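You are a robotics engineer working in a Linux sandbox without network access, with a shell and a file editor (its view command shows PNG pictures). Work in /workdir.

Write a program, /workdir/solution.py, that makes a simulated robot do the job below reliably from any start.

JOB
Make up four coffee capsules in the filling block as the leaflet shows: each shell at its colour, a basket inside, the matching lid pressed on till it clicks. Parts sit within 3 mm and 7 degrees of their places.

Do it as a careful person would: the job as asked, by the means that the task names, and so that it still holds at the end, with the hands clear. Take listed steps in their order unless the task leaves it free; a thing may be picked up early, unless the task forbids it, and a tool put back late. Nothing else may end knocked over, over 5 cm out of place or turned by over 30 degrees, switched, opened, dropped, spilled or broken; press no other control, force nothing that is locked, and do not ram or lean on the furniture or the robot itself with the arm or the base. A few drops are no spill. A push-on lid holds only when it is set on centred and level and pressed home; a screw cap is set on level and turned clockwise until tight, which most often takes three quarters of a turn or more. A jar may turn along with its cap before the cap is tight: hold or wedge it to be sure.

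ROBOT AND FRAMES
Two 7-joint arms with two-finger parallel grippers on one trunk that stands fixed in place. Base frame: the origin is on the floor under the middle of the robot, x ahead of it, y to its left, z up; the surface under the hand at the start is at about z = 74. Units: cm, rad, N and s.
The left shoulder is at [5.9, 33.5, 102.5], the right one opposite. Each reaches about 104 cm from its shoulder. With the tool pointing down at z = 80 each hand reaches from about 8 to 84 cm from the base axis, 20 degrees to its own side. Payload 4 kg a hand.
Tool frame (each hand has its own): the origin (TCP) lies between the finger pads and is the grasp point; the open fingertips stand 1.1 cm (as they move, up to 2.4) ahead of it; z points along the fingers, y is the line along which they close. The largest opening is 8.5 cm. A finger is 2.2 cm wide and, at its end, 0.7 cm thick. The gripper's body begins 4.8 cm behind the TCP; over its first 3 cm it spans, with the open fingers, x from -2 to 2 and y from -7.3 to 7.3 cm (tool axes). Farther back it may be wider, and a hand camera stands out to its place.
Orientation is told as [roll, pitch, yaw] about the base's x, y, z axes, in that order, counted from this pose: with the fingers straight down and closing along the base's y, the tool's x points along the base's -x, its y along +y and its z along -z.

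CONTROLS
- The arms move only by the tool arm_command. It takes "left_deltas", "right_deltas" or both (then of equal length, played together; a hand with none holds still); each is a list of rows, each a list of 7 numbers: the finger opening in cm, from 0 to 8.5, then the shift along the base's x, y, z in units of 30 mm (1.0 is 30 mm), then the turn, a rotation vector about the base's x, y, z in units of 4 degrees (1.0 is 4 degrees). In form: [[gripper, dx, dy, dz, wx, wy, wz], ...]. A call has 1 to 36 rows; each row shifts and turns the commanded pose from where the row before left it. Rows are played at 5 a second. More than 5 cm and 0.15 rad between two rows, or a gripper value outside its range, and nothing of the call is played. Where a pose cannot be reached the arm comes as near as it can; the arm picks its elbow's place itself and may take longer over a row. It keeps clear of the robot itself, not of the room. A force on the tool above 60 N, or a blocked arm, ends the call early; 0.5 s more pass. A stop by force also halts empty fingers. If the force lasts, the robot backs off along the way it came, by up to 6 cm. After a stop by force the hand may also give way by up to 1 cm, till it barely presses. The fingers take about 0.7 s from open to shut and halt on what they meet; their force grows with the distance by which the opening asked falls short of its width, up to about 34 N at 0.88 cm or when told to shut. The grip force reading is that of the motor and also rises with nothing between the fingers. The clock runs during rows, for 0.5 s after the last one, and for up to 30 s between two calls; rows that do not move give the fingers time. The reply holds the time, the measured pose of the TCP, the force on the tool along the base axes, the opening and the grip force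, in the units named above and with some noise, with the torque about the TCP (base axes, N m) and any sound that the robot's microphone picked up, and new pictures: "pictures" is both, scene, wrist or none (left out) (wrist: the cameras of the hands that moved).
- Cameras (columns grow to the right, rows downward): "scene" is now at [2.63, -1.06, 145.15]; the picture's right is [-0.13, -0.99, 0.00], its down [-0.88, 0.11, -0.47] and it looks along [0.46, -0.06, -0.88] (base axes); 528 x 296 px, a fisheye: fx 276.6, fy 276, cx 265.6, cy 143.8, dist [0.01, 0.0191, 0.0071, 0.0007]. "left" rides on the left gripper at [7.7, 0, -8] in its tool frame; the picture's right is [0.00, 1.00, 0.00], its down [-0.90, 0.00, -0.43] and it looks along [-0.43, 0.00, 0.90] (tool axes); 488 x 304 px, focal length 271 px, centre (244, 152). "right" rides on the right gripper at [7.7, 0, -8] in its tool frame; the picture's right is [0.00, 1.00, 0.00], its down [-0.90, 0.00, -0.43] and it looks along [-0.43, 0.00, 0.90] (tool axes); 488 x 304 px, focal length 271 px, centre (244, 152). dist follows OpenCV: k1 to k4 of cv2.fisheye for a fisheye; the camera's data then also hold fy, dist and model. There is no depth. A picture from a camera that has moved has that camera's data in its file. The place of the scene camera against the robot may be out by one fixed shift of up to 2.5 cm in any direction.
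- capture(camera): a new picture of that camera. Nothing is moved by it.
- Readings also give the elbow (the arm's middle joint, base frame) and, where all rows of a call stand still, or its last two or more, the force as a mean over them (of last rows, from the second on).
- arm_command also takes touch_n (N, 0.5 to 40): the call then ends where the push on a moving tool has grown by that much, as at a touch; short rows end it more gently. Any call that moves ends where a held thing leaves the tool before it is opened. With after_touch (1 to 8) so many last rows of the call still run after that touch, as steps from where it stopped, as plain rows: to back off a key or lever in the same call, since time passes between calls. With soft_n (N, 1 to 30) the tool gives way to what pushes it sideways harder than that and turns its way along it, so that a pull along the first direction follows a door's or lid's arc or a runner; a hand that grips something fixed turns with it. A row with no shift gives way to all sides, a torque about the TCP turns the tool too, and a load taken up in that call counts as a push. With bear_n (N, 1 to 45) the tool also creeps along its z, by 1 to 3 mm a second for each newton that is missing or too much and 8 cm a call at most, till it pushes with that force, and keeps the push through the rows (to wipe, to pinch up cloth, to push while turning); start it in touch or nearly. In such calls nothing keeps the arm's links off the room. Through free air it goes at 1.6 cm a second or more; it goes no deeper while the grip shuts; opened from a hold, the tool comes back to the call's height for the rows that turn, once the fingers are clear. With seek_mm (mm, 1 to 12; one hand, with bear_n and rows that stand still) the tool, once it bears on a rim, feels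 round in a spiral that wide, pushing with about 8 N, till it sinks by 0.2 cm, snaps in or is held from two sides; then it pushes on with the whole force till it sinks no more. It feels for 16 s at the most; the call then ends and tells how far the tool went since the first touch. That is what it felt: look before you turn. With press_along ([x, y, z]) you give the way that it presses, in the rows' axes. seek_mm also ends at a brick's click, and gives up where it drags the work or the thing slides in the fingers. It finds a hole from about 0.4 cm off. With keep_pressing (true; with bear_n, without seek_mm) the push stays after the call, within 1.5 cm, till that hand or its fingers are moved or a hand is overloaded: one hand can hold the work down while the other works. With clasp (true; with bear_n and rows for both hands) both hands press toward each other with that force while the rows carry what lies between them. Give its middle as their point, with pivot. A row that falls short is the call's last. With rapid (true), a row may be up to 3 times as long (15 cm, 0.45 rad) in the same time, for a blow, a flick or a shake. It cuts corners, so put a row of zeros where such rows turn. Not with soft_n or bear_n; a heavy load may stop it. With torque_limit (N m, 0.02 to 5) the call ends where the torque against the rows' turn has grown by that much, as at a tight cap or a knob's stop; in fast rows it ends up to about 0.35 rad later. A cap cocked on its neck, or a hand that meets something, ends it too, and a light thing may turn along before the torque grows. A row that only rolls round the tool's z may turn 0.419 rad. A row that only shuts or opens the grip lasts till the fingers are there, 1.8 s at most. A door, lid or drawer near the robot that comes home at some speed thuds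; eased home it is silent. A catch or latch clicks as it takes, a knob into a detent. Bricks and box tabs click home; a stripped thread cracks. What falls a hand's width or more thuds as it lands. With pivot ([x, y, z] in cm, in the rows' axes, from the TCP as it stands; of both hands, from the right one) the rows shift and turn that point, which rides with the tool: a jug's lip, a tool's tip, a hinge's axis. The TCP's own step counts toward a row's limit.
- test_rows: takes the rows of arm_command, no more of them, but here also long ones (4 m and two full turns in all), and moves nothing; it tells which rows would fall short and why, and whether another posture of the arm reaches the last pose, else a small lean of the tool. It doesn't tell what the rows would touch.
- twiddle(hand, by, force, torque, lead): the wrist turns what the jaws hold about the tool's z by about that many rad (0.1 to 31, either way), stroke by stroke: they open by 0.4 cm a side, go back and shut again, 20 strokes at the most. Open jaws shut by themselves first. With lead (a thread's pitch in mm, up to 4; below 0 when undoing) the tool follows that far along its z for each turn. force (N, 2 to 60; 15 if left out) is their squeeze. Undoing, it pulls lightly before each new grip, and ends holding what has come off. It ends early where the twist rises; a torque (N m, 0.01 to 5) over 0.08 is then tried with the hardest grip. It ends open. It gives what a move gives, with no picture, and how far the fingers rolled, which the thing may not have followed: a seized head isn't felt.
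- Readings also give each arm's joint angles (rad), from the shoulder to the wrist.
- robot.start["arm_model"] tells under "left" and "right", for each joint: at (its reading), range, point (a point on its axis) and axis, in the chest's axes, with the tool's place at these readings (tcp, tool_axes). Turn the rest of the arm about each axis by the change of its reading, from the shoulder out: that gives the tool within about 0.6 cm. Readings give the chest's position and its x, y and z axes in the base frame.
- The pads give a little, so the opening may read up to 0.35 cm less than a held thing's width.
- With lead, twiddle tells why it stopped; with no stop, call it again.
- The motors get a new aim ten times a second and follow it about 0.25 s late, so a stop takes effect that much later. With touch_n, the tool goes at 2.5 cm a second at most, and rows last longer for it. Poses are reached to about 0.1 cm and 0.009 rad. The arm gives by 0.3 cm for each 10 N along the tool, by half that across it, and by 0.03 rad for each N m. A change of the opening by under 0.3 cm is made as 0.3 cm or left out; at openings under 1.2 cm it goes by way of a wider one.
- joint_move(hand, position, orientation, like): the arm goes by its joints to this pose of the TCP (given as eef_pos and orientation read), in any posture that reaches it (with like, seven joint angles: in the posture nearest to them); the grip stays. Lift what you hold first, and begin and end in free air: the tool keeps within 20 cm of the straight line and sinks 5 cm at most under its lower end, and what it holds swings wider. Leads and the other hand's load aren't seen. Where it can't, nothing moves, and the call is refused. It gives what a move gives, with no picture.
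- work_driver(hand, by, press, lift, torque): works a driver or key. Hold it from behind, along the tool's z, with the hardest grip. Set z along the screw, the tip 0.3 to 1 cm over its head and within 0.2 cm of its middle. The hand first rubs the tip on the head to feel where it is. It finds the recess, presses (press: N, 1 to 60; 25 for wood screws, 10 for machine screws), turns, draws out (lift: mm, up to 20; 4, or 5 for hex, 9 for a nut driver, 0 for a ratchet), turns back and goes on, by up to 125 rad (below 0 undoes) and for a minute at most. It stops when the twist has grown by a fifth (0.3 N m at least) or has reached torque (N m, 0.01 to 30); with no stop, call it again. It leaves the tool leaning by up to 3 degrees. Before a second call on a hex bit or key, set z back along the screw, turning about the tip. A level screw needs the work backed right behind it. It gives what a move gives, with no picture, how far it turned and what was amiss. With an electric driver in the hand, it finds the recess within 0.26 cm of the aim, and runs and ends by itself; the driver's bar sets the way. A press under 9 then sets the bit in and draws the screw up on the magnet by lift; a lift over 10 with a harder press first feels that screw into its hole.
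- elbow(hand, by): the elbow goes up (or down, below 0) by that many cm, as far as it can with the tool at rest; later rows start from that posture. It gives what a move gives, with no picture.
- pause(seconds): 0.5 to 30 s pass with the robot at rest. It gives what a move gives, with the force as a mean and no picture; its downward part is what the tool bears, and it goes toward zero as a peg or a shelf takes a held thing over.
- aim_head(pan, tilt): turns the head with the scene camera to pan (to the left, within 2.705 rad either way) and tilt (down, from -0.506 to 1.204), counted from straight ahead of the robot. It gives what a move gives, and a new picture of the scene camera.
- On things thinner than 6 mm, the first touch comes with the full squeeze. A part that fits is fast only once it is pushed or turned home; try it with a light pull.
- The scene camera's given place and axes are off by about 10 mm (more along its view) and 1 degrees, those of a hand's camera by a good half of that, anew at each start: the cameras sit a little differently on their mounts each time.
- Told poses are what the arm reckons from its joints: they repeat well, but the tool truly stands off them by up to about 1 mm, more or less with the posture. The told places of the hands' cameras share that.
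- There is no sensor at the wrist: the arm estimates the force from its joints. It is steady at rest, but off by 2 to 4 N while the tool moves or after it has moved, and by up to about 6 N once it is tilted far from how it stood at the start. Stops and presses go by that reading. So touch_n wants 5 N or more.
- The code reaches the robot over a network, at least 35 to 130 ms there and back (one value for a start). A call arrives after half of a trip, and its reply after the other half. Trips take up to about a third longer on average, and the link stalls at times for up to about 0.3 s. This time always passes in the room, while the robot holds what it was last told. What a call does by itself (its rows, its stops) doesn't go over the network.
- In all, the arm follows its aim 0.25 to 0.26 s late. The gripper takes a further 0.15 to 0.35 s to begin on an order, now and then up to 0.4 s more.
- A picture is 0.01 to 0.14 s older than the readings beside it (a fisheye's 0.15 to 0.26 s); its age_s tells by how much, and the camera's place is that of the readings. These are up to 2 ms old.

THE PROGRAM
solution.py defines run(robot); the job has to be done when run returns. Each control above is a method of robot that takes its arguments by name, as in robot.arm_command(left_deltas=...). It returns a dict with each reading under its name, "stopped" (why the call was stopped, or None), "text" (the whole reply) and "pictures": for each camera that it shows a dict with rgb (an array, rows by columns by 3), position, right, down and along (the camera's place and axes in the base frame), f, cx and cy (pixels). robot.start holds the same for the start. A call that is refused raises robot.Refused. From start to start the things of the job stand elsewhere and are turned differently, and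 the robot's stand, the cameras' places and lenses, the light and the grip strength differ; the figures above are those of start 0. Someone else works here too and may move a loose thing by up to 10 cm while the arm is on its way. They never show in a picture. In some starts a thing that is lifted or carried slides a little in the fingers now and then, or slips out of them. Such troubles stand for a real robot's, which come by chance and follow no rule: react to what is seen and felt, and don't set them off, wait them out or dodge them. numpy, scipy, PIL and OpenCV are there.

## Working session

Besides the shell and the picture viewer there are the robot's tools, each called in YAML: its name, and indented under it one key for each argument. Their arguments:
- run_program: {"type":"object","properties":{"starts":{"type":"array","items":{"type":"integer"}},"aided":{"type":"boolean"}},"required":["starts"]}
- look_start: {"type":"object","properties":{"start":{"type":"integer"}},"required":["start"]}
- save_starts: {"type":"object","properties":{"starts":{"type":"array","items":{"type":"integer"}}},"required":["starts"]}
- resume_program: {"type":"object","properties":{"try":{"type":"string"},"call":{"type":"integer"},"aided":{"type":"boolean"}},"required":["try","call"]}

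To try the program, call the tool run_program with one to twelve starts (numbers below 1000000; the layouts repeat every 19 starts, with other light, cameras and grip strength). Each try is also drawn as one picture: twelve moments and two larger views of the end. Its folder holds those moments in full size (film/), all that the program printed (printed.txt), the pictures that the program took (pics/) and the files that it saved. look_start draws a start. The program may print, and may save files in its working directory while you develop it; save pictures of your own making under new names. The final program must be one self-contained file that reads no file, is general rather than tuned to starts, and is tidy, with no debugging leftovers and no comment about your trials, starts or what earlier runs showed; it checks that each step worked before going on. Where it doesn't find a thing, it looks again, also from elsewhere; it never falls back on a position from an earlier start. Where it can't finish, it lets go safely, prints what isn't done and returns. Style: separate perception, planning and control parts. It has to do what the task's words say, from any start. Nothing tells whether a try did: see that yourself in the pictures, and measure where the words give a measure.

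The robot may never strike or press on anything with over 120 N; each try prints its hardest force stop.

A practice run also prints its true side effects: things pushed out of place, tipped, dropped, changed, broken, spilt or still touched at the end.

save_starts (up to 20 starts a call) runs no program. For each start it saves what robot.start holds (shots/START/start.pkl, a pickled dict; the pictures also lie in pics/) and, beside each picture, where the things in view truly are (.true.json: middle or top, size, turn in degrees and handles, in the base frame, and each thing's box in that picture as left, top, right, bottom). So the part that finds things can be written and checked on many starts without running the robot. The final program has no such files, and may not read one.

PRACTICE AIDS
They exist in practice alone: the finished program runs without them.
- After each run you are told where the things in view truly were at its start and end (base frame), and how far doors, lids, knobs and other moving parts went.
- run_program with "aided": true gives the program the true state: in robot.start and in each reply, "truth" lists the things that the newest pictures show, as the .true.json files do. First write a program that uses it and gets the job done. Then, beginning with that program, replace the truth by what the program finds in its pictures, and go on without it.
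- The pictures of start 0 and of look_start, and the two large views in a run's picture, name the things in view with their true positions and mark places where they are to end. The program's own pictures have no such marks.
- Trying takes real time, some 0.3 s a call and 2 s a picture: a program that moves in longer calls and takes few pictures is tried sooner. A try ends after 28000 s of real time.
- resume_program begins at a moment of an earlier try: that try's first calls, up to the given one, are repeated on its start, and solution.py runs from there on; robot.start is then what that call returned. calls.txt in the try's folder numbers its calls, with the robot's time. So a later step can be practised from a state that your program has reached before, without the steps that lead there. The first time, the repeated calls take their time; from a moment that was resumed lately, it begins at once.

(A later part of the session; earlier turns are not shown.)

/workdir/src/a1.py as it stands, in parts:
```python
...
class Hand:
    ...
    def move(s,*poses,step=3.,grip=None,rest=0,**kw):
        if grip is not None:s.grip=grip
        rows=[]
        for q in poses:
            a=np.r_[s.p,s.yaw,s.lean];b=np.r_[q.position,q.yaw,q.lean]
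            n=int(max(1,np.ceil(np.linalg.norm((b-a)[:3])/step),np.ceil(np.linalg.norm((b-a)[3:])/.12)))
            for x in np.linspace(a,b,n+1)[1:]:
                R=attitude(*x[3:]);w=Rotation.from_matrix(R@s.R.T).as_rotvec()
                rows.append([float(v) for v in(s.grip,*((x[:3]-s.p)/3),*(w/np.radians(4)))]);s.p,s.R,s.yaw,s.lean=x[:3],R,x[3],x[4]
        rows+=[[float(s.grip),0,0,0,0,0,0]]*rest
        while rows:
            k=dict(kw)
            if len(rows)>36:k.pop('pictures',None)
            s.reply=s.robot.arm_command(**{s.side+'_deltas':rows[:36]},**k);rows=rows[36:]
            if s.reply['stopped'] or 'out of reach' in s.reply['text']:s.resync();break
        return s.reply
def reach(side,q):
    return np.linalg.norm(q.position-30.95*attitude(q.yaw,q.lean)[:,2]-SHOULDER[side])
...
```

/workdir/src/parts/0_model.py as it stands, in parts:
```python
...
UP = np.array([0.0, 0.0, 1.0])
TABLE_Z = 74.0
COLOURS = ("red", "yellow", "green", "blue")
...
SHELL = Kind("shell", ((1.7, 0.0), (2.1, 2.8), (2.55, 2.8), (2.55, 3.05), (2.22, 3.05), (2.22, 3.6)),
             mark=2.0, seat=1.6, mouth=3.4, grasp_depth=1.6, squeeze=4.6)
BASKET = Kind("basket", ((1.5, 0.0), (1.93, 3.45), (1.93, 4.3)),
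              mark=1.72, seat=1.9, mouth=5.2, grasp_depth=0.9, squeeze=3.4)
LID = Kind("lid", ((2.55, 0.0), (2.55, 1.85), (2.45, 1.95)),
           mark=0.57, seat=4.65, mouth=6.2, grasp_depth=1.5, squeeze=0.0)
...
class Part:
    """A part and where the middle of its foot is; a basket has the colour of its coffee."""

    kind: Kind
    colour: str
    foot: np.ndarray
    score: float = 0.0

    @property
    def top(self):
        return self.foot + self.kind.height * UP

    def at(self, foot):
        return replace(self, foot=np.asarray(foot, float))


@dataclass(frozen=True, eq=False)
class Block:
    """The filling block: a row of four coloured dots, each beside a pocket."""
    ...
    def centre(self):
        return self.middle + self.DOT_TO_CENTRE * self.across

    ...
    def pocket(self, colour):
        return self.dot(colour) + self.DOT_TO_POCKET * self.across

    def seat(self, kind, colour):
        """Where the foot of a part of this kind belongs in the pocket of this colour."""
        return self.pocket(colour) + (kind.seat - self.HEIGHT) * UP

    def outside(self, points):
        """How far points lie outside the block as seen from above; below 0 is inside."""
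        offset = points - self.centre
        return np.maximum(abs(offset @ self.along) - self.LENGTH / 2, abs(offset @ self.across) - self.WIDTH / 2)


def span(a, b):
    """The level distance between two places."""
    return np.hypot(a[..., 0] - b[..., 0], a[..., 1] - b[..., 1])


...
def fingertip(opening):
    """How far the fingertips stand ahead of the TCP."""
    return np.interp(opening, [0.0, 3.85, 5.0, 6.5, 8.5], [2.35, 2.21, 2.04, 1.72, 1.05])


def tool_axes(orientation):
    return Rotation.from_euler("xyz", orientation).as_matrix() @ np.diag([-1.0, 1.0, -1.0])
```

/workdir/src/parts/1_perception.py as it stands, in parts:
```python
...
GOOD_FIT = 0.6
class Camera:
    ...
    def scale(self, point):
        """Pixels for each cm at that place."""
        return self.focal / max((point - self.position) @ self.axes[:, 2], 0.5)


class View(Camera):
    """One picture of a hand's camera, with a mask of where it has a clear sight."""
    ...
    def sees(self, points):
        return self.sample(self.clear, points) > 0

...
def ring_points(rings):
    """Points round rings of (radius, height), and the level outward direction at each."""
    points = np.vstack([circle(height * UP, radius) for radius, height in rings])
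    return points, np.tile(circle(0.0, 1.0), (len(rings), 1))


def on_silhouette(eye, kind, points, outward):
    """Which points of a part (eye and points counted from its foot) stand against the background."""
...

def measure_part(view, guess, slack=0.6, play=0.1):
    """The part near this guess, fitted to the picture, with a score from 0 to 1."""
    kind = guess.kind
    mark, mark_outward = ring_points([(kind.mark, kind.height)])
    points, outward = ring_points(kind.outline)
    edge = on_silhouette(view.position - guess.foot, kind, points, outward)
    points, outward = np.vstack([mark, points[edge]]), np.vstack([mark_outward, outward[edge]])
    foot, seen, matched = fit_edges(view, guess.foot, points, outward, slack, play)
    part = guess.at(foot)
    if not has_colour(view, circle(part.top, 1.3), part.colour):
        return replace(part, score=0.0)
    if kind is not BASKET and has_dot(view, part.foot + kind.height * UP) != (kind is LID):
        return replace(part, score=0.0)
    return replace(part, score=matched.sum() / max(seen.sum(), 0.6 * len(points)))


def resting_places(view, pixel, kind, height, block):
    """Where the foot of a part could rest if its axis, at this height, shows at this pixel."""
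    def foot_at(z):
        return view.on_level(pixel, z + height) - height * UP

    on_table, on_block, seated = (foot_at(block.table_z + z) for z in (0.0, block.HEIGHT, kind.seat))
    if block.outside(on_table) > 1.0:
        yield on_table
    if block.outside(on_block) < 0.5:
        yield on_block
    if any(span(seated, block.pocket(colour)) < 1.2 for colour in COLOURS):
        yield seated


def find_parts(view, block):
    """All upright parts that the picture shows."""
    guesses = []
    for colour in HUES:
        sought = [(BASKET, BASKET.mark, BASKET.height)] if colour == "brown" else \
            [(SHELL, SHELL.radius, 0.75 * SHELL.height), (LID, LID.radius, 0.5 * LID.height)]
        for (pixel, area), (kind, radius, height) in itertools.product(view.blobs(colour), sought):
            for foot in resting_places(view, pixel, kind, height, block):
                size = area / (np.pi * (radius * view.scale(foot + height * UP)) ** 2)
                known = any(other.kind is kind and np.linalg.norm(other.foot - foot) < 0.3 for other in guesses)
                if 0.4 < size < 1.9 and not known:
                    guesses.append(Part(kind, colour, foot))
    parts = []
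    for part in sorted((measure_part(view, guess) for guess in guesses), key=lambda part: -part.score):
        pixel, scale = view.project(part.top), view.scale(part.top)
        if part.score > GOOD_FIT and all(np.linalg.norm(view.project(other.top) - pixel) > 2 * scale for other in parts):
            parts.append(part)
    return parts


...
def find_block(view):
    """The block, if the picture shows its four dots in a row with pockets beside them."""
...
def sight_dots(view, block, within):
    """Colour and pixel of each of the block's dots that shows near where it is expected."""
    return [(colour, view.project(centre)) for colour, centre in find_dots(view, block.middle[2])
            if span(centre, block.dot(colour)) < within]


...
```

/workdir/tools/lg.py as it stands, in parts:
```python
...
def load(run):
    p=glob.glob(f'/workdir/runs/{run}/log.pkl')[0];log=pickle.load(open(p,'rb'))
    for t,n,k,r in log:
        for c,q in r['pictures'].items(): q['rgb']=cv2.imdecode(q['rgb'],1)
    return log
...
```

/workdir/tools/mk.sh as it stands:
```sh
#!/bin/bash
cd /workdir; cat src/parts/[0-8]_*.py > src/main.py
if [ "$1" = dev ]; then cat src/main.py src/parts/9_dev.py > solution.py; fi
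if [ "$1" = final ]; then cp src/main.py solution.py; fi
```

View /workdir/view/a.png

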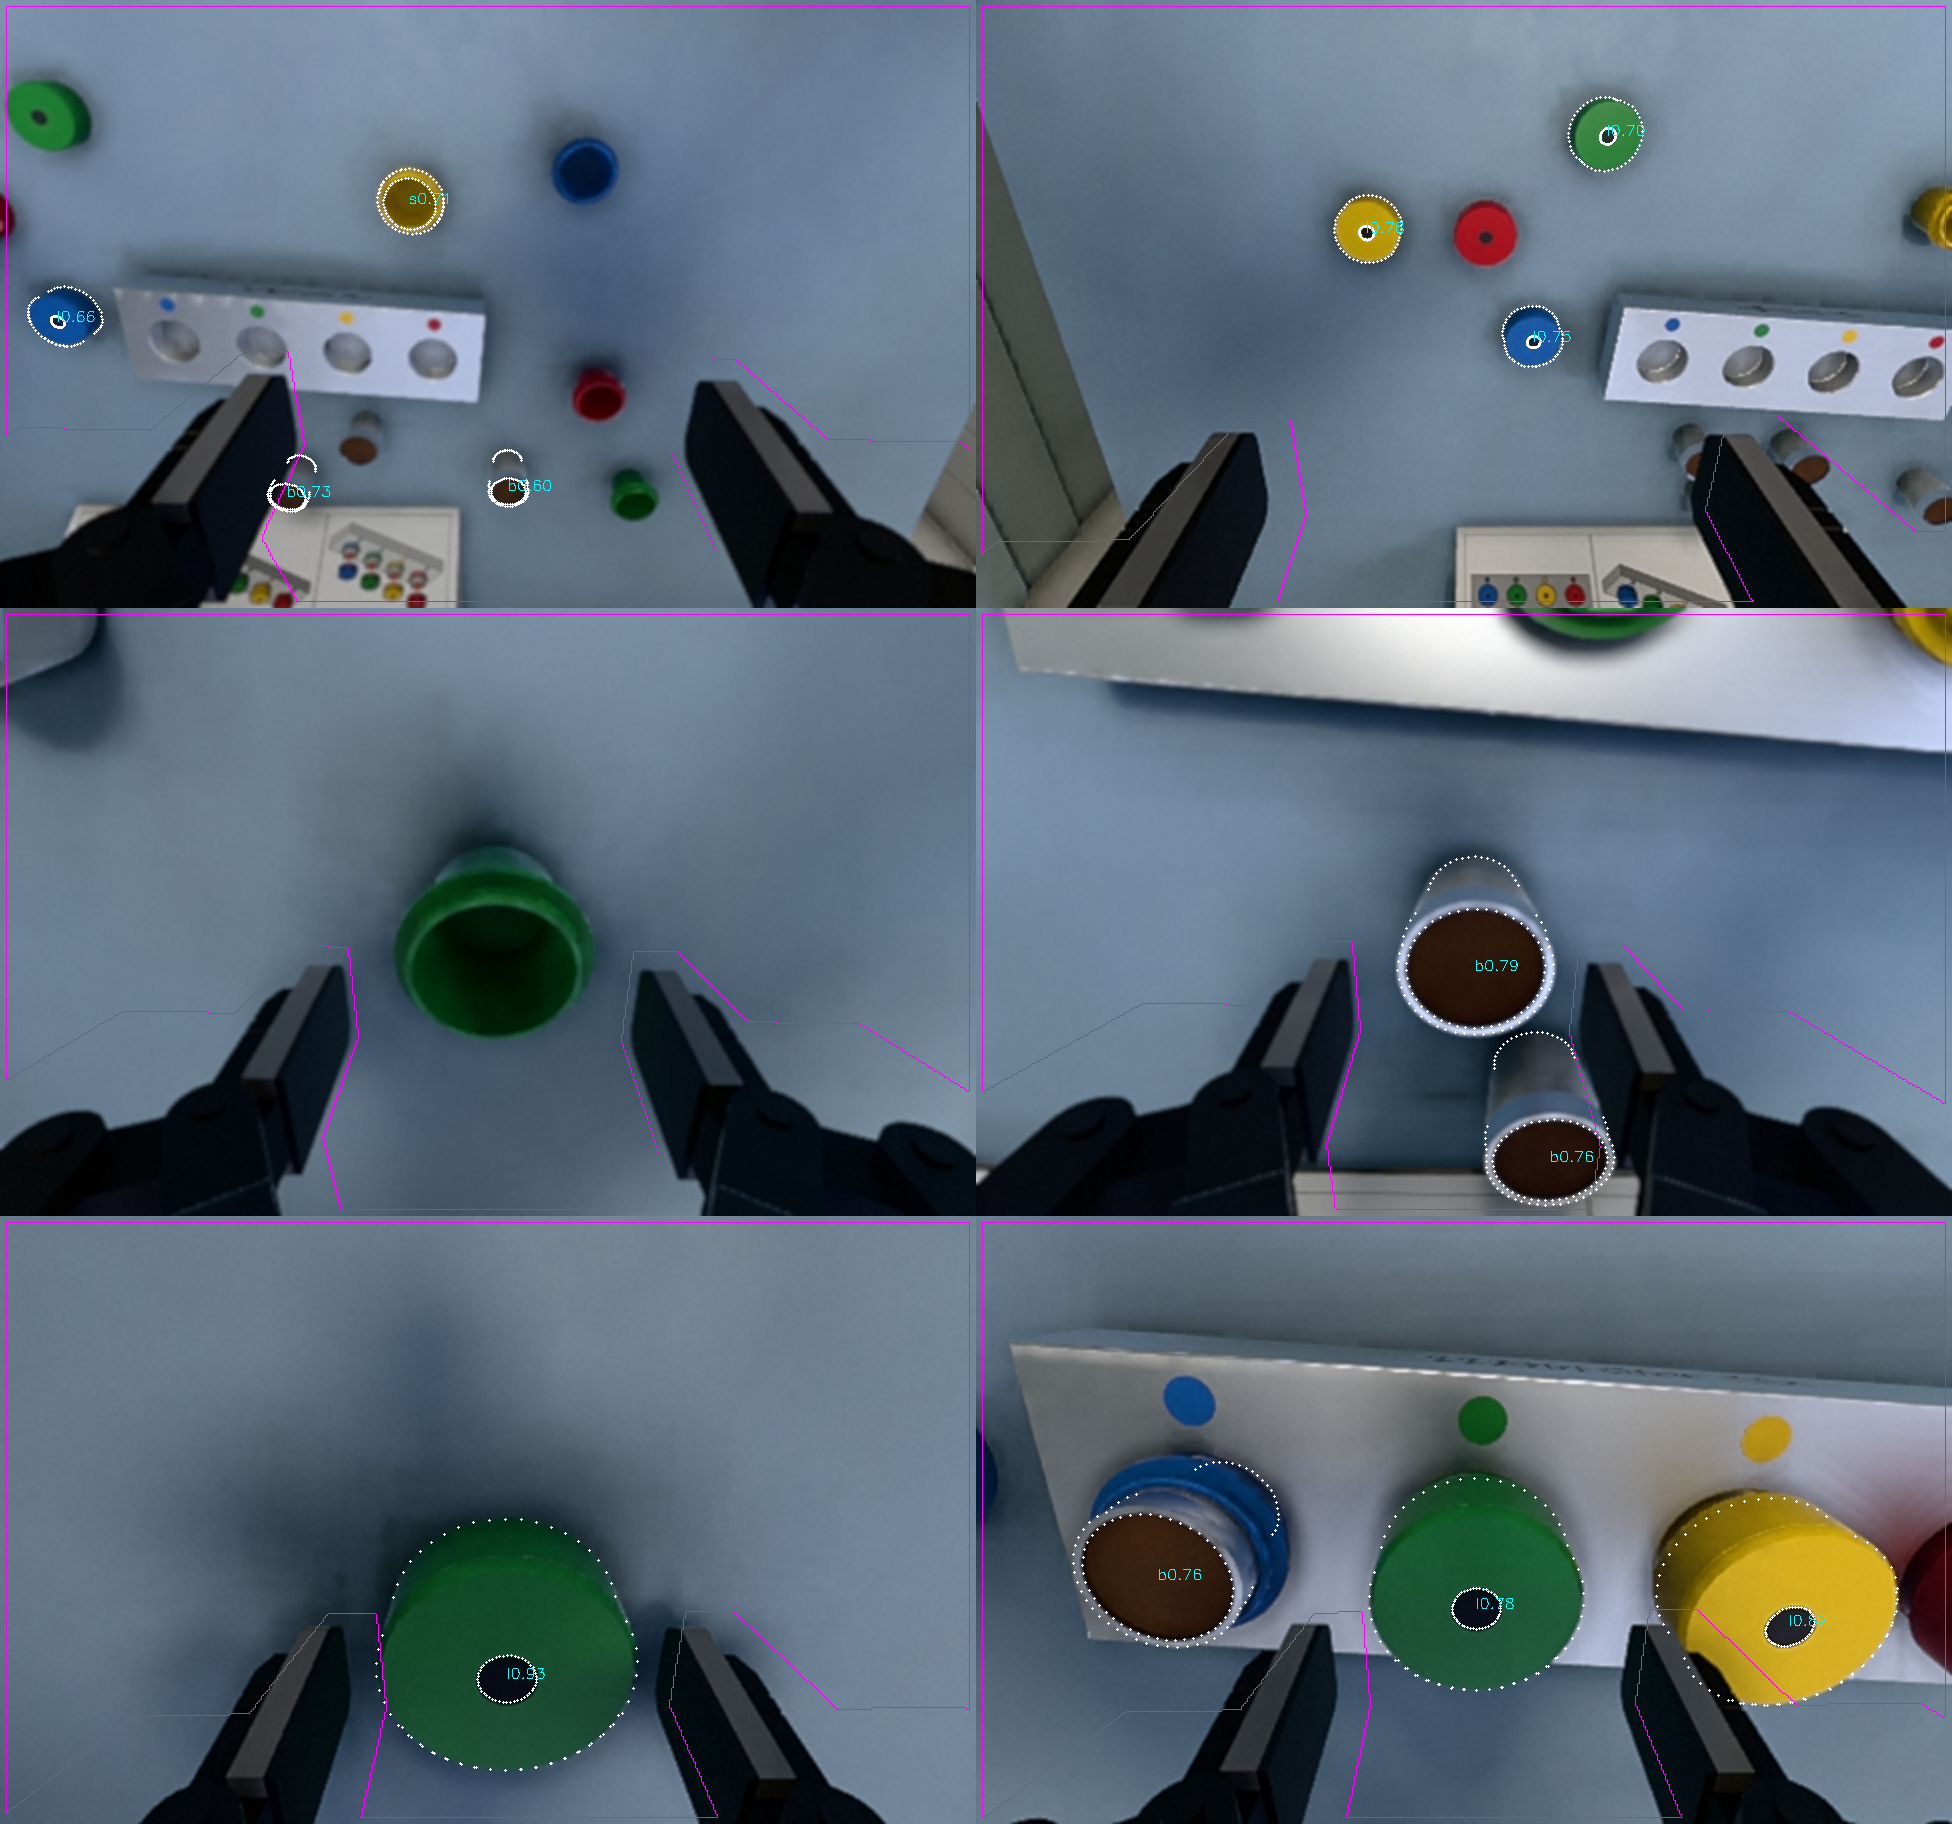

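```bash
cd /workdir/src/parts; python - <<'EOF'
s=open('1_perception.py').read()
s=s.replace('''def measure_part(view, guess, slack=0.6, play=0.1):
    """The part near this guess, fitted to the picture, with a score from 0 to 1."""
    kind = guess.kind
    mark, mark_outward = ring_points([(kind.mark, kind.height)])
    points, outward = ring_points(kind.outline)
    edge = on_silhouette(view.position - guess.foot, kind, points, outward)
''','''def measure_part(view, guess, slack=0.6, play=0.1):
    """The part near this guess, fitted to the picture, with a score from 0 to 1."""
    kind = guess.kind
    mark, mark_outward = ring_points([(kind.mark, kind.height)])
    points, outward = ring_points(kind.outline)
    edge = on_silhouette(view.position - guess.foot, kind, points, outward)
    if guess.sunk:
        edge &= points[:, 2] > kind.mouth - kind.seat
''')
s=s.replace('''def resting_places(view, pixel, kind, height, block):
    """Where the foot of a part could rest if its axis, at this height, shows at this pixel."""''','''def resting_places(view, pixel, kind, colour, height, block):
    """The ways in which a part could rest if its axis, at this height, shows at this pixel."""''')
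s=s.replace('''        yield on_table
''','''        yield Part(kind, colour, on_table)
''').replace('''        yield on_block
''','''        yield Part(kind, colour, on_block)
''').replace('''    if any(span(seated, block.pocket(colour)) < 1.2 for colour in COLOURS):
        yield seated
''','''    if any(span(seated, block.pocket(pocket)) < 1.2 for pocket in COLOURS):
        yield Part(kind, colour, seated, sunk=True)
''')
s=s.replace('''            for foot in resting_places(view, pixel, kind, height, block):
                size = area / (np.pi * (radius * view.scale(foot + height * UP)) ** 2)
                known = any(other.kind is kind and np.linalg.norm(other.foot - foot) < 0.3 for other in guesses)
                if 0.4 < size < 1.9 and not known:
                    guesses.append(Part(kind, colour, foot))''','''            for guess in resting_places(view, pixel, kind, colour, height, block):
                size = area / (np.pi * (radius * view.scale(guess.foot + height * UP)) ** 2)
                known = any(other.is_like(guess) and np.linalg.norm(other.foot - guess.foot) < 0.3 for other in guesses)
                if 0.4 < size < 1.9 and not known:
                    guesses.append(guess)''')
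open('1_perception.py','w').write(s)
s=open('0_model.py').read()
s=s.replace('''    foot: np.ndarray
    score: float = 0.0
''','''    foot: np.ndarray
    sunk: bool = False  # it sits in a pocket, so that only its upper end shows
    score: float = 0.0  # how well it fitted the picture, from 0 to 1
''').replace('''        return replace(self, foot=np.asarray(foot, float))
''','''        return replace(self, foot=np.asarray(foot, float))

    def is_like(self, other):
        return self.kind is other.kind and self.colour == other.colour
''')
s=s.replace('''    def seat(self, kind, colour):
        """Where the foot of a part of this kind belongs in the pocket of this colour."""
        return self.pocket(colour) + (kind.seat - self.HEIGHT) * UP
''','''    def seated(self, kind, colour):
        """The part of this kind as it belongs in the pocket of this colour."""
        foot = self.pocket(colour) + (kind.seat - self.HEIGHT) * UP
        return Part(kind, "brown" if kind is BASKET else colour, foot, sunk=True)
''')
open('0_model.py','w').write(s)
EOF
cat > 2_planning.py <<'EOF'
# ======================================================================================
# Planning
# ======================================================================================

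OUTWARD = {"left": 1, "right": -1}
SHOULDERS = {side: np.array([5.9, 33.5 * sign, 102.5]) for side, sign in OUTWARD.items()}
WRIST_TO_TCP = 30.95
ARM_REACH = (27.0, 72.0)                    # from the shoulder to the wrist
LEANS = (0.0, 0.1, 0.2, 0.3, -0.1, -0.2)
TURNS = np.arange(0.3, 3.3, 0.1)            # of the hand, outward from the arm's bearing
CARRY_HEIGHT = 7.5                          # of a carried part's foot over the table
LOOK_HEIGHT = 12.0                          # of the TCP over the table, for close looks and for travel


@dataclass(frozen=True, eq=False)
class Pose:
    """A place of the TCP, with the hand turned by yaw and its fingers tipped forward by lean."""

    position: np.ndarray
    yaw: float
    lean: float = 0.0

    @property
    def axes(self):
        return Rotation.from_euler("yz", [-self.lean, self.yaw]).as_matrix() @ np.diag([-1.0, 1.0, -1.0])

    def shifted(self, by):
        return replace(self, position=self.position + by)

    def at_height(self, z):
        return self.shifted((z - self.position[2]) * UP)


@dataclass(frozen=True)
class Plan:
    """How to move a part. The lean is the same at both ends, so that the part stays upright."""

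    side: str
    lean: float
    pick_yaw: float
    place_yaw: float


def bearing(side, point):
    return np.arctan2(point[1] - SHOULDERS[side][1], point[0] - SHOULDERS[side][0])


def stretch(side, pose):
    return np.linalg.norm(pose.position - WRIST_TO_TCP * pose.axes[:, 2] - SHOULDERS[side])


def in_reach(side, pose):
    return ARM_REACH[0] < stretch(side, pose) < ARM_REACH[1]


def easy_pose(side, position, turn=0.5):
    """An upright pose at this place that keeps the wrist well inside its range."""
    return Pose(np.array(position, float), bearing(side, position) + OUTWARD[side] * turn)


def parking_pose(side):
    return easy_pose(side, [36.0, 48.0 * OUTWARD[side], TABLE_Z + 26], turn=0.3)


def lookouts(side):
    """High poses that between them show this hand's side of the table; the first two show most of it."""
    places = [(38, 24), (56, 24), (40, 4), (56, 42), (28, 40), (24, 12), (56, 4)]
    return [easy_pose(side, [x, y * OUTWARD[side], TABLE_Z + 36], turn=0.3) for x, y in places]


def lookout_over(side, point):
    """A pose that shows the table for a good hand's width round this point, if there is one in reach."""
    back = np.array([np.cos(bearing(side, point)), np.sin(bearing(side, point)), 0.0])
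    poses = [easy_pose(side, np.append(point[:2], TABLE_Z + 26) - by * back, turn=0.3) for by in (4, 8, 12, 16, 0, -4)]
    return [pose for pose in poses if in_reach(side, pose)][:1]


def calibration_poses(side, block):
    """Poses over the block, turned and raised so that they tell the camera's mount from the block's place."""
    poses = []
    for turn, height, along, lean in [(0.5, 22, 0, 0.0), (0.4, 10, -7, 0.0), (0.4, 12, 7, 0.3), (1.4, 18, 0, 0.0),
                                      (2.3, 22, 0, 0.0), (3.2, 20, 0, 0.0), (3.2, 11, 4, 0.0)]:
        pose = easy_pose(side, block.middle + along * block.along, turn).at_height(block.table_z + height)
        poses.append(replace(pose, lean=lean))
    return [pose for pose in poses if in_reach(side, pose)]


def approach_opening(kind):
    return 2 * kind.radius + 1.4


def grasp_pose(part, yaw, lean):
    tips = Pose(part.top - (part.kind.grasp_depth - 0.55 * abs(np.sin(lean))) * UP, yaw, lean)
    return tips.shifted(-fingertip(2 * part.kind.radius) * tips.axes[:, 2])


def pressing_pose(lid, yaw, lean):
    """The pose in which the lowest edge of the shut fingertips meets the middle of a lid."""
    tips = Pose(lid.top, yaw, lean)
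    return tips.shifted(-tips.axes @ [1.1 * np.sign(lean), 0.0, fingertip(0.0)])


def hand_points(opening):
    """Points on the fingers, the gripper's body and its camera, in the tool frame."""
    half, tip = opening / 2, fingertip(opening)
    section = [(half, tip), (half + 0.8, tip), (half + 1.2, tip - 2.0), (half + 2.4, tip - 3.7), (7.3, -4.8), (0.0, -4.8)]
    gripper = [(x, sign * y, z) for y, z in section for x in (-1.1, 0.0, 1.1) for sign in (-1, 1)]
    return np.array(gripper + [(x, y, -6.0) for x in (5.0, 7.5, 10.0) for y in (-2.5, 0.0, 2.5)])


def clearance(points, part, others, block):
    """The least gap between points of the hand at a part and whatever else stands there."""
    capsules = [block.seated(LID, colour) for colour in COLOURS]
    gaps = [np.maximum(span(points, other.foot) - other.kind.radius, points[:, 2] - other.top[2])
            for other in others + capsules if span(other.foot, part.foot) > 2.5]
    if block.outside(part.foot) > 0:
        gaps.append(np.maximum(block.outside(points), points[:, 2] - block.middle[2]))
    leaflet_foot = max(part.foot[0], block.centre[0] + 12) + part.kind.radius + 2
    gaps.append(leaflet_foot + 0.3 * (points[:, 2] - block.table_z) - points[:, 0])
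    return np.min(gaps)


def best_yaw(side, lean, part, others, block):
    """Cost and yaw of the best way for this hand to hold a part where it stands."""
    points = hand_points(approach_opening(part.kind))
    options = [(np.inf, 0.0)]
    for turn in TURNS:
        pose = grasp_pose(part, bearing(side, part.foot) + OUTWARD[side] * turn, lean)
        if in_reach(side, pose) and in_reach(side, pose.at_height(block.table_z + LOOK_HEIGHT)):
            crowding = max(0.0, 0.8 - clearance(pose.position + points @ pose.axes.T, part, others, block))
            options.append((8 * crowding + 0.5 * abs(turn - 0.5) + 0.03 * stretch(side, pose), pose.yaw))
    return min(options)


def plan_transfer(part, goal, others, block, shunned=()):
    """The best plan to take a part to a goal, or None. Hands and leans in shunned come last."""
    options = []
    for side, lean in itertools.product(OUTWARD, LEANS):
        (pick_cost, pick_yaw), (place_cost, place_yaw) = (best_yaw(side, lean, end, others, block) for end in (part, goal))
        cost = pick_cost + place_cost + 6 * abs(lean) + 3 * shunned.count((side, lean))
        if np.isfinite(cost):
            options.append((cost, Plan(side, lean, pick_yaw, place_yaw)))
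    return min(options, key=lambda option: option[0], default=(None, None))[1]


def route(start, end, block):
    """Places on the way that lead a carried part round the block and into it from a long side."""
    if block.outside(start) < 0 or block.outside(end) > 0:
        return []
    lane = block.WIDTH / 2 + 3.5
    sideways = (start - block.centre) @ block.across
    edge = block.centre + np.copysign(lane, sideways) * block.across
    abreast = [edge + ((place - edge) @ block.along) * block.along for place in (start, end)]
    return abreast if abs(sideways) < lane - 2 and span(*abreast) > 4 else abreast[1:]


def free_spot(part, others, block):
    """A place on the bare table before the block where this part can be put down."""
    spots = [np.array([block.centre[0] - x, part.foot[1] + y, block.table_z]) for x in (11, 15) for y in range(-12, 13, 3)]

    def worth(spot):
        room = min([span(spot, other.foot) for other in others] + [block.outside(spot) + 4, 10.0])
        return room - 0.05 * span(spot, part.foot)

    return Part(part.kind, part.colour, max(spots, key=worth))


EOF
cat > 3_control.py <<'EOF'
# ======================================================================================
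# Control
# ======================================================================================

ROW_SHIFT, ROW_TURN, MOST_ROWS = 3.0, np.radians(4), 36
FREE_STEP, CARRY_STEP, FINE_STEP, TURN_STEP = 3.0, 1.3, 0.3, 0.12   # for each row
TOUCH_FORCE = 6.0
EASY_JOINTS = [-0.5, 0.5, -1.1, 1.5, 0.5, 1.4, 2.45]


class Setback(Exception):
    """A step did not work as meant; it may well work when begun afresh."""


class Hand:
    """One arm with its gripper and camera, and the part that it holds."""

    def __init__(self, robot, side):
        self.robot, self.side = robot, side
        self.mount = np.zeros(6)
        self.opening = 8.5
        self.reply = robot.start
        self.aim = self.measured(near_yaw=0.0)
        self.load = None    # the held part, with its foot counted from the TCP in the tool frame

    @property
    def gap(self):
        return self.reply[f"{self.side}_finger_gap"]

    @property
    def position(self):
        return np.array(self.reply[f"{self.side}_eef_pos"])

    @property
    def axes(self):
        return tool_axes(self.reply[f"{self.side}_orientation"])

    def measured(self, near_yaw):
        """Take the readings as the aim from which the next rows go on."""
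        self.aim_axes = axes = self.axes
        yaw = near_yaw + (np.arctan2(-axes[0, 1], axes[1, 1]) - near_yaw + np.pi) % (2 * np.pi) - np.pi
        return Pose(self.position, yaw, np.arcsin(-axes[2, 0]))

    def play(self, rows, **options):
        """Play rows of shifts and turns; tells whether they all ran as given."""
        for first in range(0, len(rows), MOST_ROWS):
            deltas = [[float(value) for value in (self.opening, *row)] for row in rows[first:first + MOST_ROWS]]
            self.reply = self.robot.arm_command(**{f"{self.side}_deltas": deltas}, **options)
            if self.reply["stopped"] or "out of reach" in self.reply["text"] or "bear_n" in options:
                self.aim = self.measured(self.aim.yaw)
                return False
        return True

    def move(self, pose, step=FREE_STEP, **options):
        """Go straight to a pose; tells whether nothing stopped the hand."""
        start, end = (np.r_[each.position, each.yaw, each.lean] for each in (self.aim, pose))
        count = max(np.linalg.norm((end - start)[:3]) / step, np.linalg.norm((end - start)[3:]) / TURN_STEP, 1)
        rows = []
        for values in np.linspace(start, end, int(np.ceil(count)) + 1)[1:]:
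            aim = Pose(values[:3], *values[3:])
            turn = Rotation.from_matrix(aim.axes @ self.aim_axes.T).as_rotvec()
            rows.append(np.r_[(aim.position - self.aim.position) / ROW_SHIFT, turn / ROW_TURN])
            self.aim, self.aim_axes = aim, aim.axes
        return self.play(rows, **options)

    def go(self, pose, step=FREE_STEP):
        """Go to a pose through free air, and make sure of being there with the load, if any."""
        for _ in range(2):
            arrived = self.move(pose, step) or np.linalg.norm(self.position - pose.position) < 0.2
            self.check_load()
            if arrived:
                return
        raise Setback(f"the {self.side} hand did not get to {np.round(pose.position)}")

    def lower(self, pose):
        """Go gently to a pose until something is touched; gives the height that is left."""
        self.move(pose, FINE_STEP, touch_n=TOUCH_FORCE)
        return self.position[2] - pose.position[2]

    def rise(self, z):
        if self.aim.position[2] < z - 0.1:
            self.go(self.aim.at_height(z), CARRY_STEP if self.load else FREE_STEP)

    def set_opening(self, opening):
        self.opening = opening
        self.play(np.zeros((3, 6)))

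    def press_down(self, force):
        """Bear down from where the fingers touch; tells whether a click was heard."""
        self.play(np.zeros((8, 6)), bear_n=force, press_along=[0, 0, -1])
        return self.heard_click()

    def heard_click(self):
        sounds = " ".join(line for line in self.reply["text"].splitlines() if line.startswith("heard"))
        return "snap" in sounds or "click" in sounds

    def look(self):
        self.play(np.zeros((1, 6)), pictures="wrist")
        return View(self.reply, self.side, self.mount)

    def take_easy_posture(self):
        """Unfold the arm from whatever posture it has into one with room in all joints."""
        position = [44.0, 28.0 * OUTWARD[self.side], TABLE_Z + 34]
        try:
            self.reply = self.robot.joint_move(hand=self.side, position=position, orientation=[0, 0, 0], like=EASY_JOINTS)
        except self.robot.Refused:
            return
        self.aim = self.measured(near_yaw=0.0)

    @property
    def held(self):
        """The held part where it is now."""
        return self.load.at(self.position + self.axes @ self.load.foot)

    def note_load(self, part):
        self.load = replace(part, foot=(part.foot - self.position) @ self.axes, sunk=False)

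    def check_load(self):
        if self.load and self.gap < max(self.load.kind.squeeze + 0.15, 2 * self.load.kind.radius - 0.6):
            name, self.load = self.load.kind.name, None
            raise Setback(f"the {name} is not between the fingers")

    def pose_with_load_at(self, foot, yaw):
        pose = Pose(foot, yaw, self.aim.lean)
        return pose.shifted(-pose.axes @ self.load.foot)

    def release(self):
        kind, self.load = self.load.kind, None
        self.set_opening(2 * kind.radius + 1.0)


EOF
cat > 4_job.py <<'EOF'
# ======================================================================================
# The job
# ======================================================================================

TRIES = 8
PRESS_FORCES = (30.0, 40.0)


class Job:
    """Runs the steps of the leaflet with one hand at a time, while the other one waits aside."""

    def __init__(self, robot):
        self.hands = {side: Hand(robot, side) for side in OUTWARD}
        self.hand = None
        self.block = None
        self.parts = []         # as they were last seen, the newest last
        self.last_place = None  # where the part in work was last known to be
        self.done = set()       # of (kind, colour)

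    def run(self):
        self.prepare()
        for earlier, kind in ((None, SHELL), (SHELL, BASKET), (BASKET, LID)):
            for colour in self.block.colours:
                if earlier is None or (earlier, colour) in self.done:
                    self.complete(kind, colour)

    def missing(self):
        return [f"{kind.name} of the {colour} capsule" for kind in (SHELL, BASKET, LID) for colour in COLOURS
                if (kind, colour) not in self.done]

    # ---- getting about and looking round

    @property
    def travel_z(self):
        return (self.block.table_z if self.block else TABLE_Z) + LOOK_HEIGHT

    def travel(self, side, pose, opening=8.5):
        """Take an empty hand over everything on the table to a pose."""
        if self.hand is not self.hands[side]:
            self.park()
            self.hand = self.hands[side]
        self.hand.rise(self.travel_z)
        self.hand.opening = opening
        self.hand.go(pose)

    def park(self):
        if self.hand:
            self.hand.rise(self.travel_z)
            self.hand.go(parking_pose(self.hand.side))

    def look(self):
        """Take a picture with the working hand and note the parts in it; gives both."""
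        view = self.hand.look()
        seen = find_parts(view, self.block)
        self.parts = [old for old in self.parts if all(span(old.foot, new.foot) > 2.5 for new in seen)] + seen
        return view, seen

    def forget(self, part):
        self.parts = [other for other in self.parts if span(other.foot, part.foot) > 2.5]

    def prepare(self):
        """Find the block, learn how each hand's camera sits, and look over the table."""
        for hand in self.hands.values():
            hand.take_easy_posture()
        for hand in self.hands.values():
            hand.go(parking_pose(hand.side))
        self.locate_block()
        for side in sorted(OUTWARD, key=lambda side: side != self.hand.side):
            self.calibrate_camera(side)
            for pose in lookouts(side)[:2]:
                self.travel(side, pose)
                self.look()

    def locate_block(self):
        for side in OUTWARD:
            for pose in sorted(lookouts(side), key=lambda pose: abs(pose.position[1]) + abs(pose.position[0] - 40)):
                self.travel(side, pose)
                block = find_block(self.hand.look())
                if block:
                    self.block = block
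                    return
        raise Setback("the filling block was not found")

    def calibrate_camera(self, side):
        for _ in range(3):
            sightings = []
            for pose in calibration_poses(side, self.block):
                self.travel(side, pose)
                view = self.hand.look()
                sightings.append((view.picture, sight_dots(view, self.block, within=3.0)))
            if sum(len(dots) >= 2 for _, dots in sightings) >= 4:
                mount, block, misfit = calibrate(sightings, self.block)
                if misfit < 0.6:
                    self.hand.mount, self.block = mount, block
                    return
            self.locate_block()
        raise Setback(f"the {side} camera did not see the block's dots well enough")

    def loose_part(self, goal):
        """A part for this goal that is not in a place of its own yet; looks round if none is known."""
        def known():
            homes = [self.block.seated(goal.kind, colour) for colour in COLOURS]
            return [part for part in self.parts if part.is_like(goal)
                    and not any(part.sunk and part.is_like(home) and span(part.foot, home.foot) < 1.5 for home in homes)]

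        views = [(side, pose) for side in OUTWARD for pose in lookouts(side)]
        if self.last_place is not None:
            views.sort(key=lambda view: span(view[1].position, self.last_place))
            views = [(self.hand.side, pose) for pose in lookout_over(self.hand.side, self.last_place)] + views
        for side, pose in views:
            if known():
                break
            self.travel(side, pose)
            self.look()
        if goal.kind is BASKET:
            return min(known(), key=lambda part: span(part.foot, goal.foot), default=None)
        return (known() or [None])[-1]

    # ---- one part

    def complete(self, kind, colour):
        """Bring one part into its place, beginning afresh after each setback."""
        failed = []
        self.last_place = None
        for _ in range(TRIES):
            try:
                goal = self.block.seated(kind, colour)
                part = self.loose_part(goal)
                plan = plan_transfer(part or goal, goal, self.parts, self.block, failed)
                if plan is None:
                    self.forget(part)
                    raise Setback(f"the {kind.name} is out of reach")
                self.attempt(part, kind, colour, plan)
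                self.done.add((kind, colour))
                return
            except Setback as setback:
                print(f"{kind.name} of the {colour} capsule: {setback}")
                self.let_go()

    def attempt(self, part, kind, colour, plan):
        view = self.look_at_pocket(kind, colour, plan)
        placed = self.in_place(view, kind, colour)
        if not placed:
            if part is None:
                raise Setback(f"no such {kind.name} was found")
            goal = self.exact_goal(view, kind, colour)
            self.pick(part, plan)
            self.put(goal, plan.place_yaw)
            placed = self.in_place(self.look_at_pocket(kind, colour, plan), kind, colour)
        if not placed:
            raise Setback("it is not seen in its place")
        if kind is LID:
            self.press_home(placed, plan)

    def look_at_pocket(self, kind, colour, plan):
        pose = grasp_pose(self.block.seated(kind, colour), plan.place_yaw, plan.lean)
        self.travel(plan.side, pose.at_height(self.travel_z), approach_opening(LID))
        return self.look()[0]

    def in_place(self, view, kind, colour):
        """The part as the picture shows it in its place, or None if it is not there."""
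        goal = self.block.seated(kind, colour)
        part = measure_part(view, goal, play=0.2)
        return part if part.score > GOOD_FIT and span(part.foot, goal.foot) < 0.6 else None

    def exact_goal(self, view, kind, colour):
        """The part's place, centred on what is to take it as the picture shows that."""
        goal = self.block.seated(kind, colour)
        if kind is SHELL:
            if sight_dots(view, self.block, within=0.4):
                return goal
        else:
            taker = self.in_place(view, SHELL if kind is BASKET else BASKET, colour)
            if taker:
                return goal.at(np.append(taker.foot[:2], goal.foot[2]))
        self.locate_block()
        self.calibrate_camera(self.hand.side)
        raise Setback("the pocket did not look as expected")

    def pick(self, part, plan):
        """Close in on a part under the camera's eye, grip it and lift it."""
        kind, self.last_place = part.kind, part.foot
        above = grasp_pose(part, plan.pick_yaw, plan.lean).at_height(self.travel_z)
        self.travel(plan.side, above, approach_opening(kind))
        self.forget(part)
        seen = [other for other in self.look()[1] if other.is_like(part) and span(other.foot, part.foot) < 2.5]
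        if not seen:
            raise Setback("it is no longer where it was seen")
        part, hand = seen[0], self.hand
        cost, yaw = best_yaw(plan.side, plan.lean, part, self.parts, self.block)
        if not np.isfinite(cost):
            raise Setback("it needs another way of holding")
        hand.go(grasp_pose(part, yaw, plan.lean).at_height(self.travel_z))
        hand.go(grasp_pose(part, yaw, plan.lean).shifted((kind.grasp_depth + 0.8) * UP))
        part = self.still_there(part)
        if hand.lower(grasp_pose(part, yaw, plan.lean)) > 0.3:
            raise Setback("the fingers met something on the way down")
        part = self.still_there(part)
        self.forget(part)
        hand.set_opening(kind.squeeze)
        hand.note_load(part.at(part.foot - ((part.foot - hand.position) @ hand.axes[:, 1]) * hand.axes[:, 1]))
        hand.check_load()

    def still_there(self, part):
        seen = measure_part(self.hand.look(), part)
        if seen.score < GOOD_FIT or span(seen.foot, part.foot) > 0.4:
            self.forget(part)
            raise Setback("it has moved")
        return seen

    def carry(self, goal, yaw):
        """Take the held part to the air above a goal."""
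        hand, z = self.hand, self.block.table_z + CARRY_HEIGHT
        start = hand.held.foot
        places = [start] + route(start, goal.foot, self.block) + [goal.foot]
        first_turn, last_turn = (OUTWARD[hand.side] * (angle - bearing(hand.side, place))
                                 for angle, place in ((hand.aim.yaw, start), (yaw, goal.foot)))
        try:
            for place, turn in zip(places, np.linspace(first_turn, last_turn, len(places))):
                pose = hand.pose_with_load_at(np.append(place[:2], max(z, start[2] + 2)),
                                              bearing(hand.side, place) + OUTWARD[hand.side] * turn)
                if place is start or place is goal.foot or in_reach(hand.side, pose):
                    hand.go(pose, CARRY_STEP)
        finally:
            self.last_place = hand.position

    def put(self, goal, yaw):
        """Carry the held part to its place in the block, set it in and let go."""
        hand, kind = self.hand, goal.kind
        self.carry(goal, yaw)
        hover = goal.foot + (kind.mouth - kind.seat + 0.6) * UP
        for _ in range(3):
            self.measure_load()
            hand.go(hand.pose_with_load_at(hover, yaw), CARRY_STEP)
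            self.measure_load()
            hand.go(hand.pose_with_load_at(hover, yaw))
            left = hand.lower(hand.pose_with_load_at(goal.foot, yaw))
            if left < 0.4:
                hand.release()
                return
            hand.go(hand.pose_with_load_at(hover, yaw), CARRY_STEP)
        raise Setback("it does not go in")

    def measure_load(self):
        """See how the part sits in the fingers, as it may have slid."""
        view = self.hand.look()
        self.hand.check_load()
        seen = measure_part(view, self.hand.held, play=0.5)
        if seen.score < GOOD_FIT:
            raise Setback("it does not sit straight in the fingers")
        self.hand.note_load(seen)

    def press_home(self, lid, plan):
        """Press a lid that lies on its capsule till it clicks; one that will not is taken off again."""
        hand = self.hand
        touch = pressing_pose(lid, plan.place_yaw, plan.lean)
        hand.opening = 0.0
        hand.go(touch.shifted(3 * UP))
        hand.set_opening(0.0)
        hand.go(touch.shifted(1.0 * UP))
        hand.move(touch.shifted(-0.1 * UP), FINE_STEP)
        if hand.heard_click() or any(hand.press_down(force) for force in PRESS_FORCES):
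            hand.rise(self.travel_z)
            return
        self.pick(lid, replace(plan, pick_yaw=plan.place_yaw))
        raise Setback("it did not click")

    def let_go(self):
        """Put down on the bare table whatever is held, and lift the hand clear."""
        hand = self.hand
        try:
            if hand.load:
                spot = free_spot(hand.held, self.parts, self.block)
                self.carry(spot, easy_pose(hand.side, spot.foot).yaw)
                hand.go(hand.pose_with_load_at(spot.foot + 1.5 * UP, hand.aim.yaw), CARRY_STEP)
                hand.lower(hand.pose_with_load_at(spot.foot - 0.3 * UP, hand.aim.yaw))
                hand.release()
                self.parts.append(spot)
        except Setback as setback:
            print(f"while putting down: {setback}")
        hand.move(hand.aim.at_height(max(self.travel_z, hand.aim.position[2])))


def run(robot):
    job = Job(robot)
    try:
        job.run()
        job.park()
    except (Setback, robot.Refused) as trouble:
        print(f"stopped: {trouble}")
    missing = job.missing()
    print("not done: " + ", ".join(missing) if missing else "all four capsules are made up")
EOF
cat > 9_dev.py <<'EOF'


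# ---------------- development tail ----------------
import pickle, sys, time as _time, traceback
USE_TRUTH = False
class Rec:
    def __init__(s,robot): s.r=robot;s.start=robot.start;s.Refused=robot.Refused;s.log=[];s.job=None;s.out=open('trace.txt','w');s.truth=[];s.keep('start',{},robot.start)
    def keep(s,name,kw,rep):
        f=sys._getframe(2);st=[];what=''
        while f:
            n=f.f_code.co_name
            if n=='complete':what=f.f_locals['colour']+' '+f.f_locals['kind'].name
            if 'self' in f.f_locals and n not in('play','move','run','complete','attempt','f'):st.append(n)
            f=f.f_back
        tag=(what+' '+'/'.join(st[::-1][-3:])).strip()
        r=dict(rep);r['pictures']={c:{**p,'rgb':cv2.imencode('.png',p['rgb'])[1]} for c,p in rep.get('pictures',{}).items()}
        if s.job: r['dev']=dict(mounts={k:h.mount for k,h in s.job.hands.items()},block=s.job.block and (s.job.block.middle,s.job.block.heading,s.job.block.colours))
        if rep.get('truth'): s.truth=rep['truth']
        s.log.append((tag,name,kw,r))
        side='left' if 'left_deltas' in kw or kw.get('hand')=='left' else 'right'
        if name!='start':
            notes=[l[:90] for l in rep['text'].split('\n') if l.startswith('heard') or 'reach' in l]
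            print(len(s.log)-1,rep['time'],tag,side[0],rep[side+'_eef_pos'],rep[side+'_orientation'],'F',rep[side+'_contact_force'],'gap',rep[side+'_finger_gap'],rep[side+'_gripper_force'],(rep['stopped'] or '')[:70],notes or '',file=s.out)
    def __getattr__(s,name):
        def f(**kw):
            rep=getattr(s.r,name)(**kw);s.keep(name,kw,rep);return rep
        return f
_run,_Job,_measure,_find,_cal=run,Job,measure_part,find_parts,calibrate
def run(robot):
    global Job,measure_part,find_parts,calibrate
    rec=Rec(robot);KN={'shell':SHELL,'lid':LID,'basket':BASKET};np.set_printoptions(precision=2,suppress=True,linewidth=200)
    def truth():
        return [Part(KN[t['name'].split()[-1]],'brown' if 'basket' in t['name'] else t['name'].split()[0],np.r_[t['centre'][:2],t['foot_top_z'][0]],74.5<t['foot_top_z'][0]<77 or 78.4<t['foot_top_z'][0]<79.3 and 'lid' in t['name'],1.) for t in rec.truth if t['name'].split()[-1] in KN and t['tilt']<12]
    def Job(r):
        rec.job=_Job(r);return rec.job
    def measure_part(view,guess,**k):
        p=_measure(view,guess,**k);who=sys._getframe(1).f_code.co_name
        if who in('<genexpr>','<listcomp>','find_parts'): return p
        t=[o for o in truth() if o.is_like(guess) and np.linalg.norm(o.foot-guess.foot)<1.5]
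        print('    M',who,guess.kind.name,'score %.2f'%p.score,'moved',p.foot-guess.foot,'err',p.foot-t[0].foot if t else None,file=rec.out)
        rec.log[-1][3].setdefault('meas',[]).append((who,guess.kind.name,guess.colour,guess.foot,guess.sunk,k))
        return p if not USE_TRUTH else replace(guess,foot=t[0].foot,score=1.) if t else replace(guess,score=0.)
    def find_parts(view,block):
        P=_find(view,block)
        print('    P',[f'{p.colour[:2]}.{p.kind.name[0]} {p.foot.round(1)} {p.score:.2f}' for p in P],file=rec.out)
        return [t for t in truth() if view.sees(t.top[None])[0]] if USE_TRUTH else P
    def calibrate(s,b):
        m,b,e=_cal(s,b);print('    C',[len(d) for _,d in s],m[:3],m[3:]*100,b.centre,np.degrees(b.heading).round(1),round(e,2),file=rec.out);return m,b,e
    t0=_time.process_time()
    try: _run(rec)
    finally:
        print('calls',len(rec.log),'sim',rec.log[-1][3]['time'],'cpu',round(_time.process_time()-t0));pickle.dump(rec.log,open('log.pkl','wb'));rec.out.close()
EOF
cd /workdir; sed -i 's/^USE_TRUTH = False/USE_TRUTH = True/' src/parts/9_dev.py; tools/mk.sh dev; python -c "import solution"
```

```text
(no output)
```

run_program:
  starts: [1]
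  aided: true

```text
start 1: the program ran to its end; ended at 254 s after 140 calls; force stops 0; side effects: none; picture: runs/012_start1/film.png
truly, at the start (base frame, cm): filling block middle [59.3, 9.9, 75.7], turned -94.0 degrees; red capsule shell middle [64.7, 36.4, 75.8], turned -80.0 degrees; filled coffee basket middle [74.9, 28.3, 76.2], turned -46.0 degrees; yellow capsule shell middle [46.1, 19.9, 75.8], turned 163.0 degrees; filled coffee basket middle [70.0, 13.9, 76.2], turned 32.0 degrees; green capsule shell middle [77.5, 41.4, 75.8], turned -164.0 degrees; filled coffee basket middle [76.0, 6.4, 76.2], turned -79.0 degrees; blue capsule shell middle [43.7, 33.2, 75.8], turned 80.0 degrees; filled coffee basket middle [69.4, 4.0, 76.2], turned -143.0 degrees; red capsule lid middle [48.2, -16.6, 75.0], turned 15.0 degrees; yellow capsule lid middle [47.8, -26.0, 75.0], turned 126.0 degrees; green capsule lid middle [40.4, -7.7, 75.0], turned 21.0 degrees; blue capsule lid middle [57.8, -12.2, 75.0], turned -171.0 degrees
truly, at the end (base frame, cm): filling block middle [59.3, 9.9, 75.7], turned -94.0 degrees; red capsule shell middle [64.7, 36.4, 75.8], turned -80.0 degrees; filled coffee basket middle [74.9, 28.3, 76.2], turned -46.0 degrees; yellow capsule shell middle [46.1, 19.9, 75.8], turned 163.0 degrees; filled coffee basket middle [70.0, 13.9, 76.2], turned 32.0 degrees; green capsule shell middle [77.5, 41.4, 75.8], turned -164.0 degrees; filled coffee basket middle [76.0, 6.4, 76.2], turned -79.0 degrees; blue capsule shell middle [43.7, 33.2, 75.8], turned 80.0 degrees; filled coffee basket middle [69.4, 4.0, 76.2], turned -143.0 degrees; red capsule lid middle [48.2, -16.6, 75.0], turned 15.0 degrees; yellow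 capsule lid middle [47.8, -26.0, 75.0], turned 126.0 degrees; green capsule lid middle [40.4, -7.7, 75.0], turned 21.0 degrees; blue capsule lid middle [57.8, -12.2, 75.0], turned -171.0 degrees
stopped: the left camera did not see the block's dots well enough
not done: shell of the red capsule, shell of the yellow capsule, shell of the green capsule, shell of the blue capsule, basket of the red capsule, basket of the yellow capsule, basket of the green capsule, basket of the blue capsule, lid of the red capsule, lid of the yellow capsule, lid of the green capsule, lid of the blue capsule
calls 141 sim 253.9 cpu 12
```

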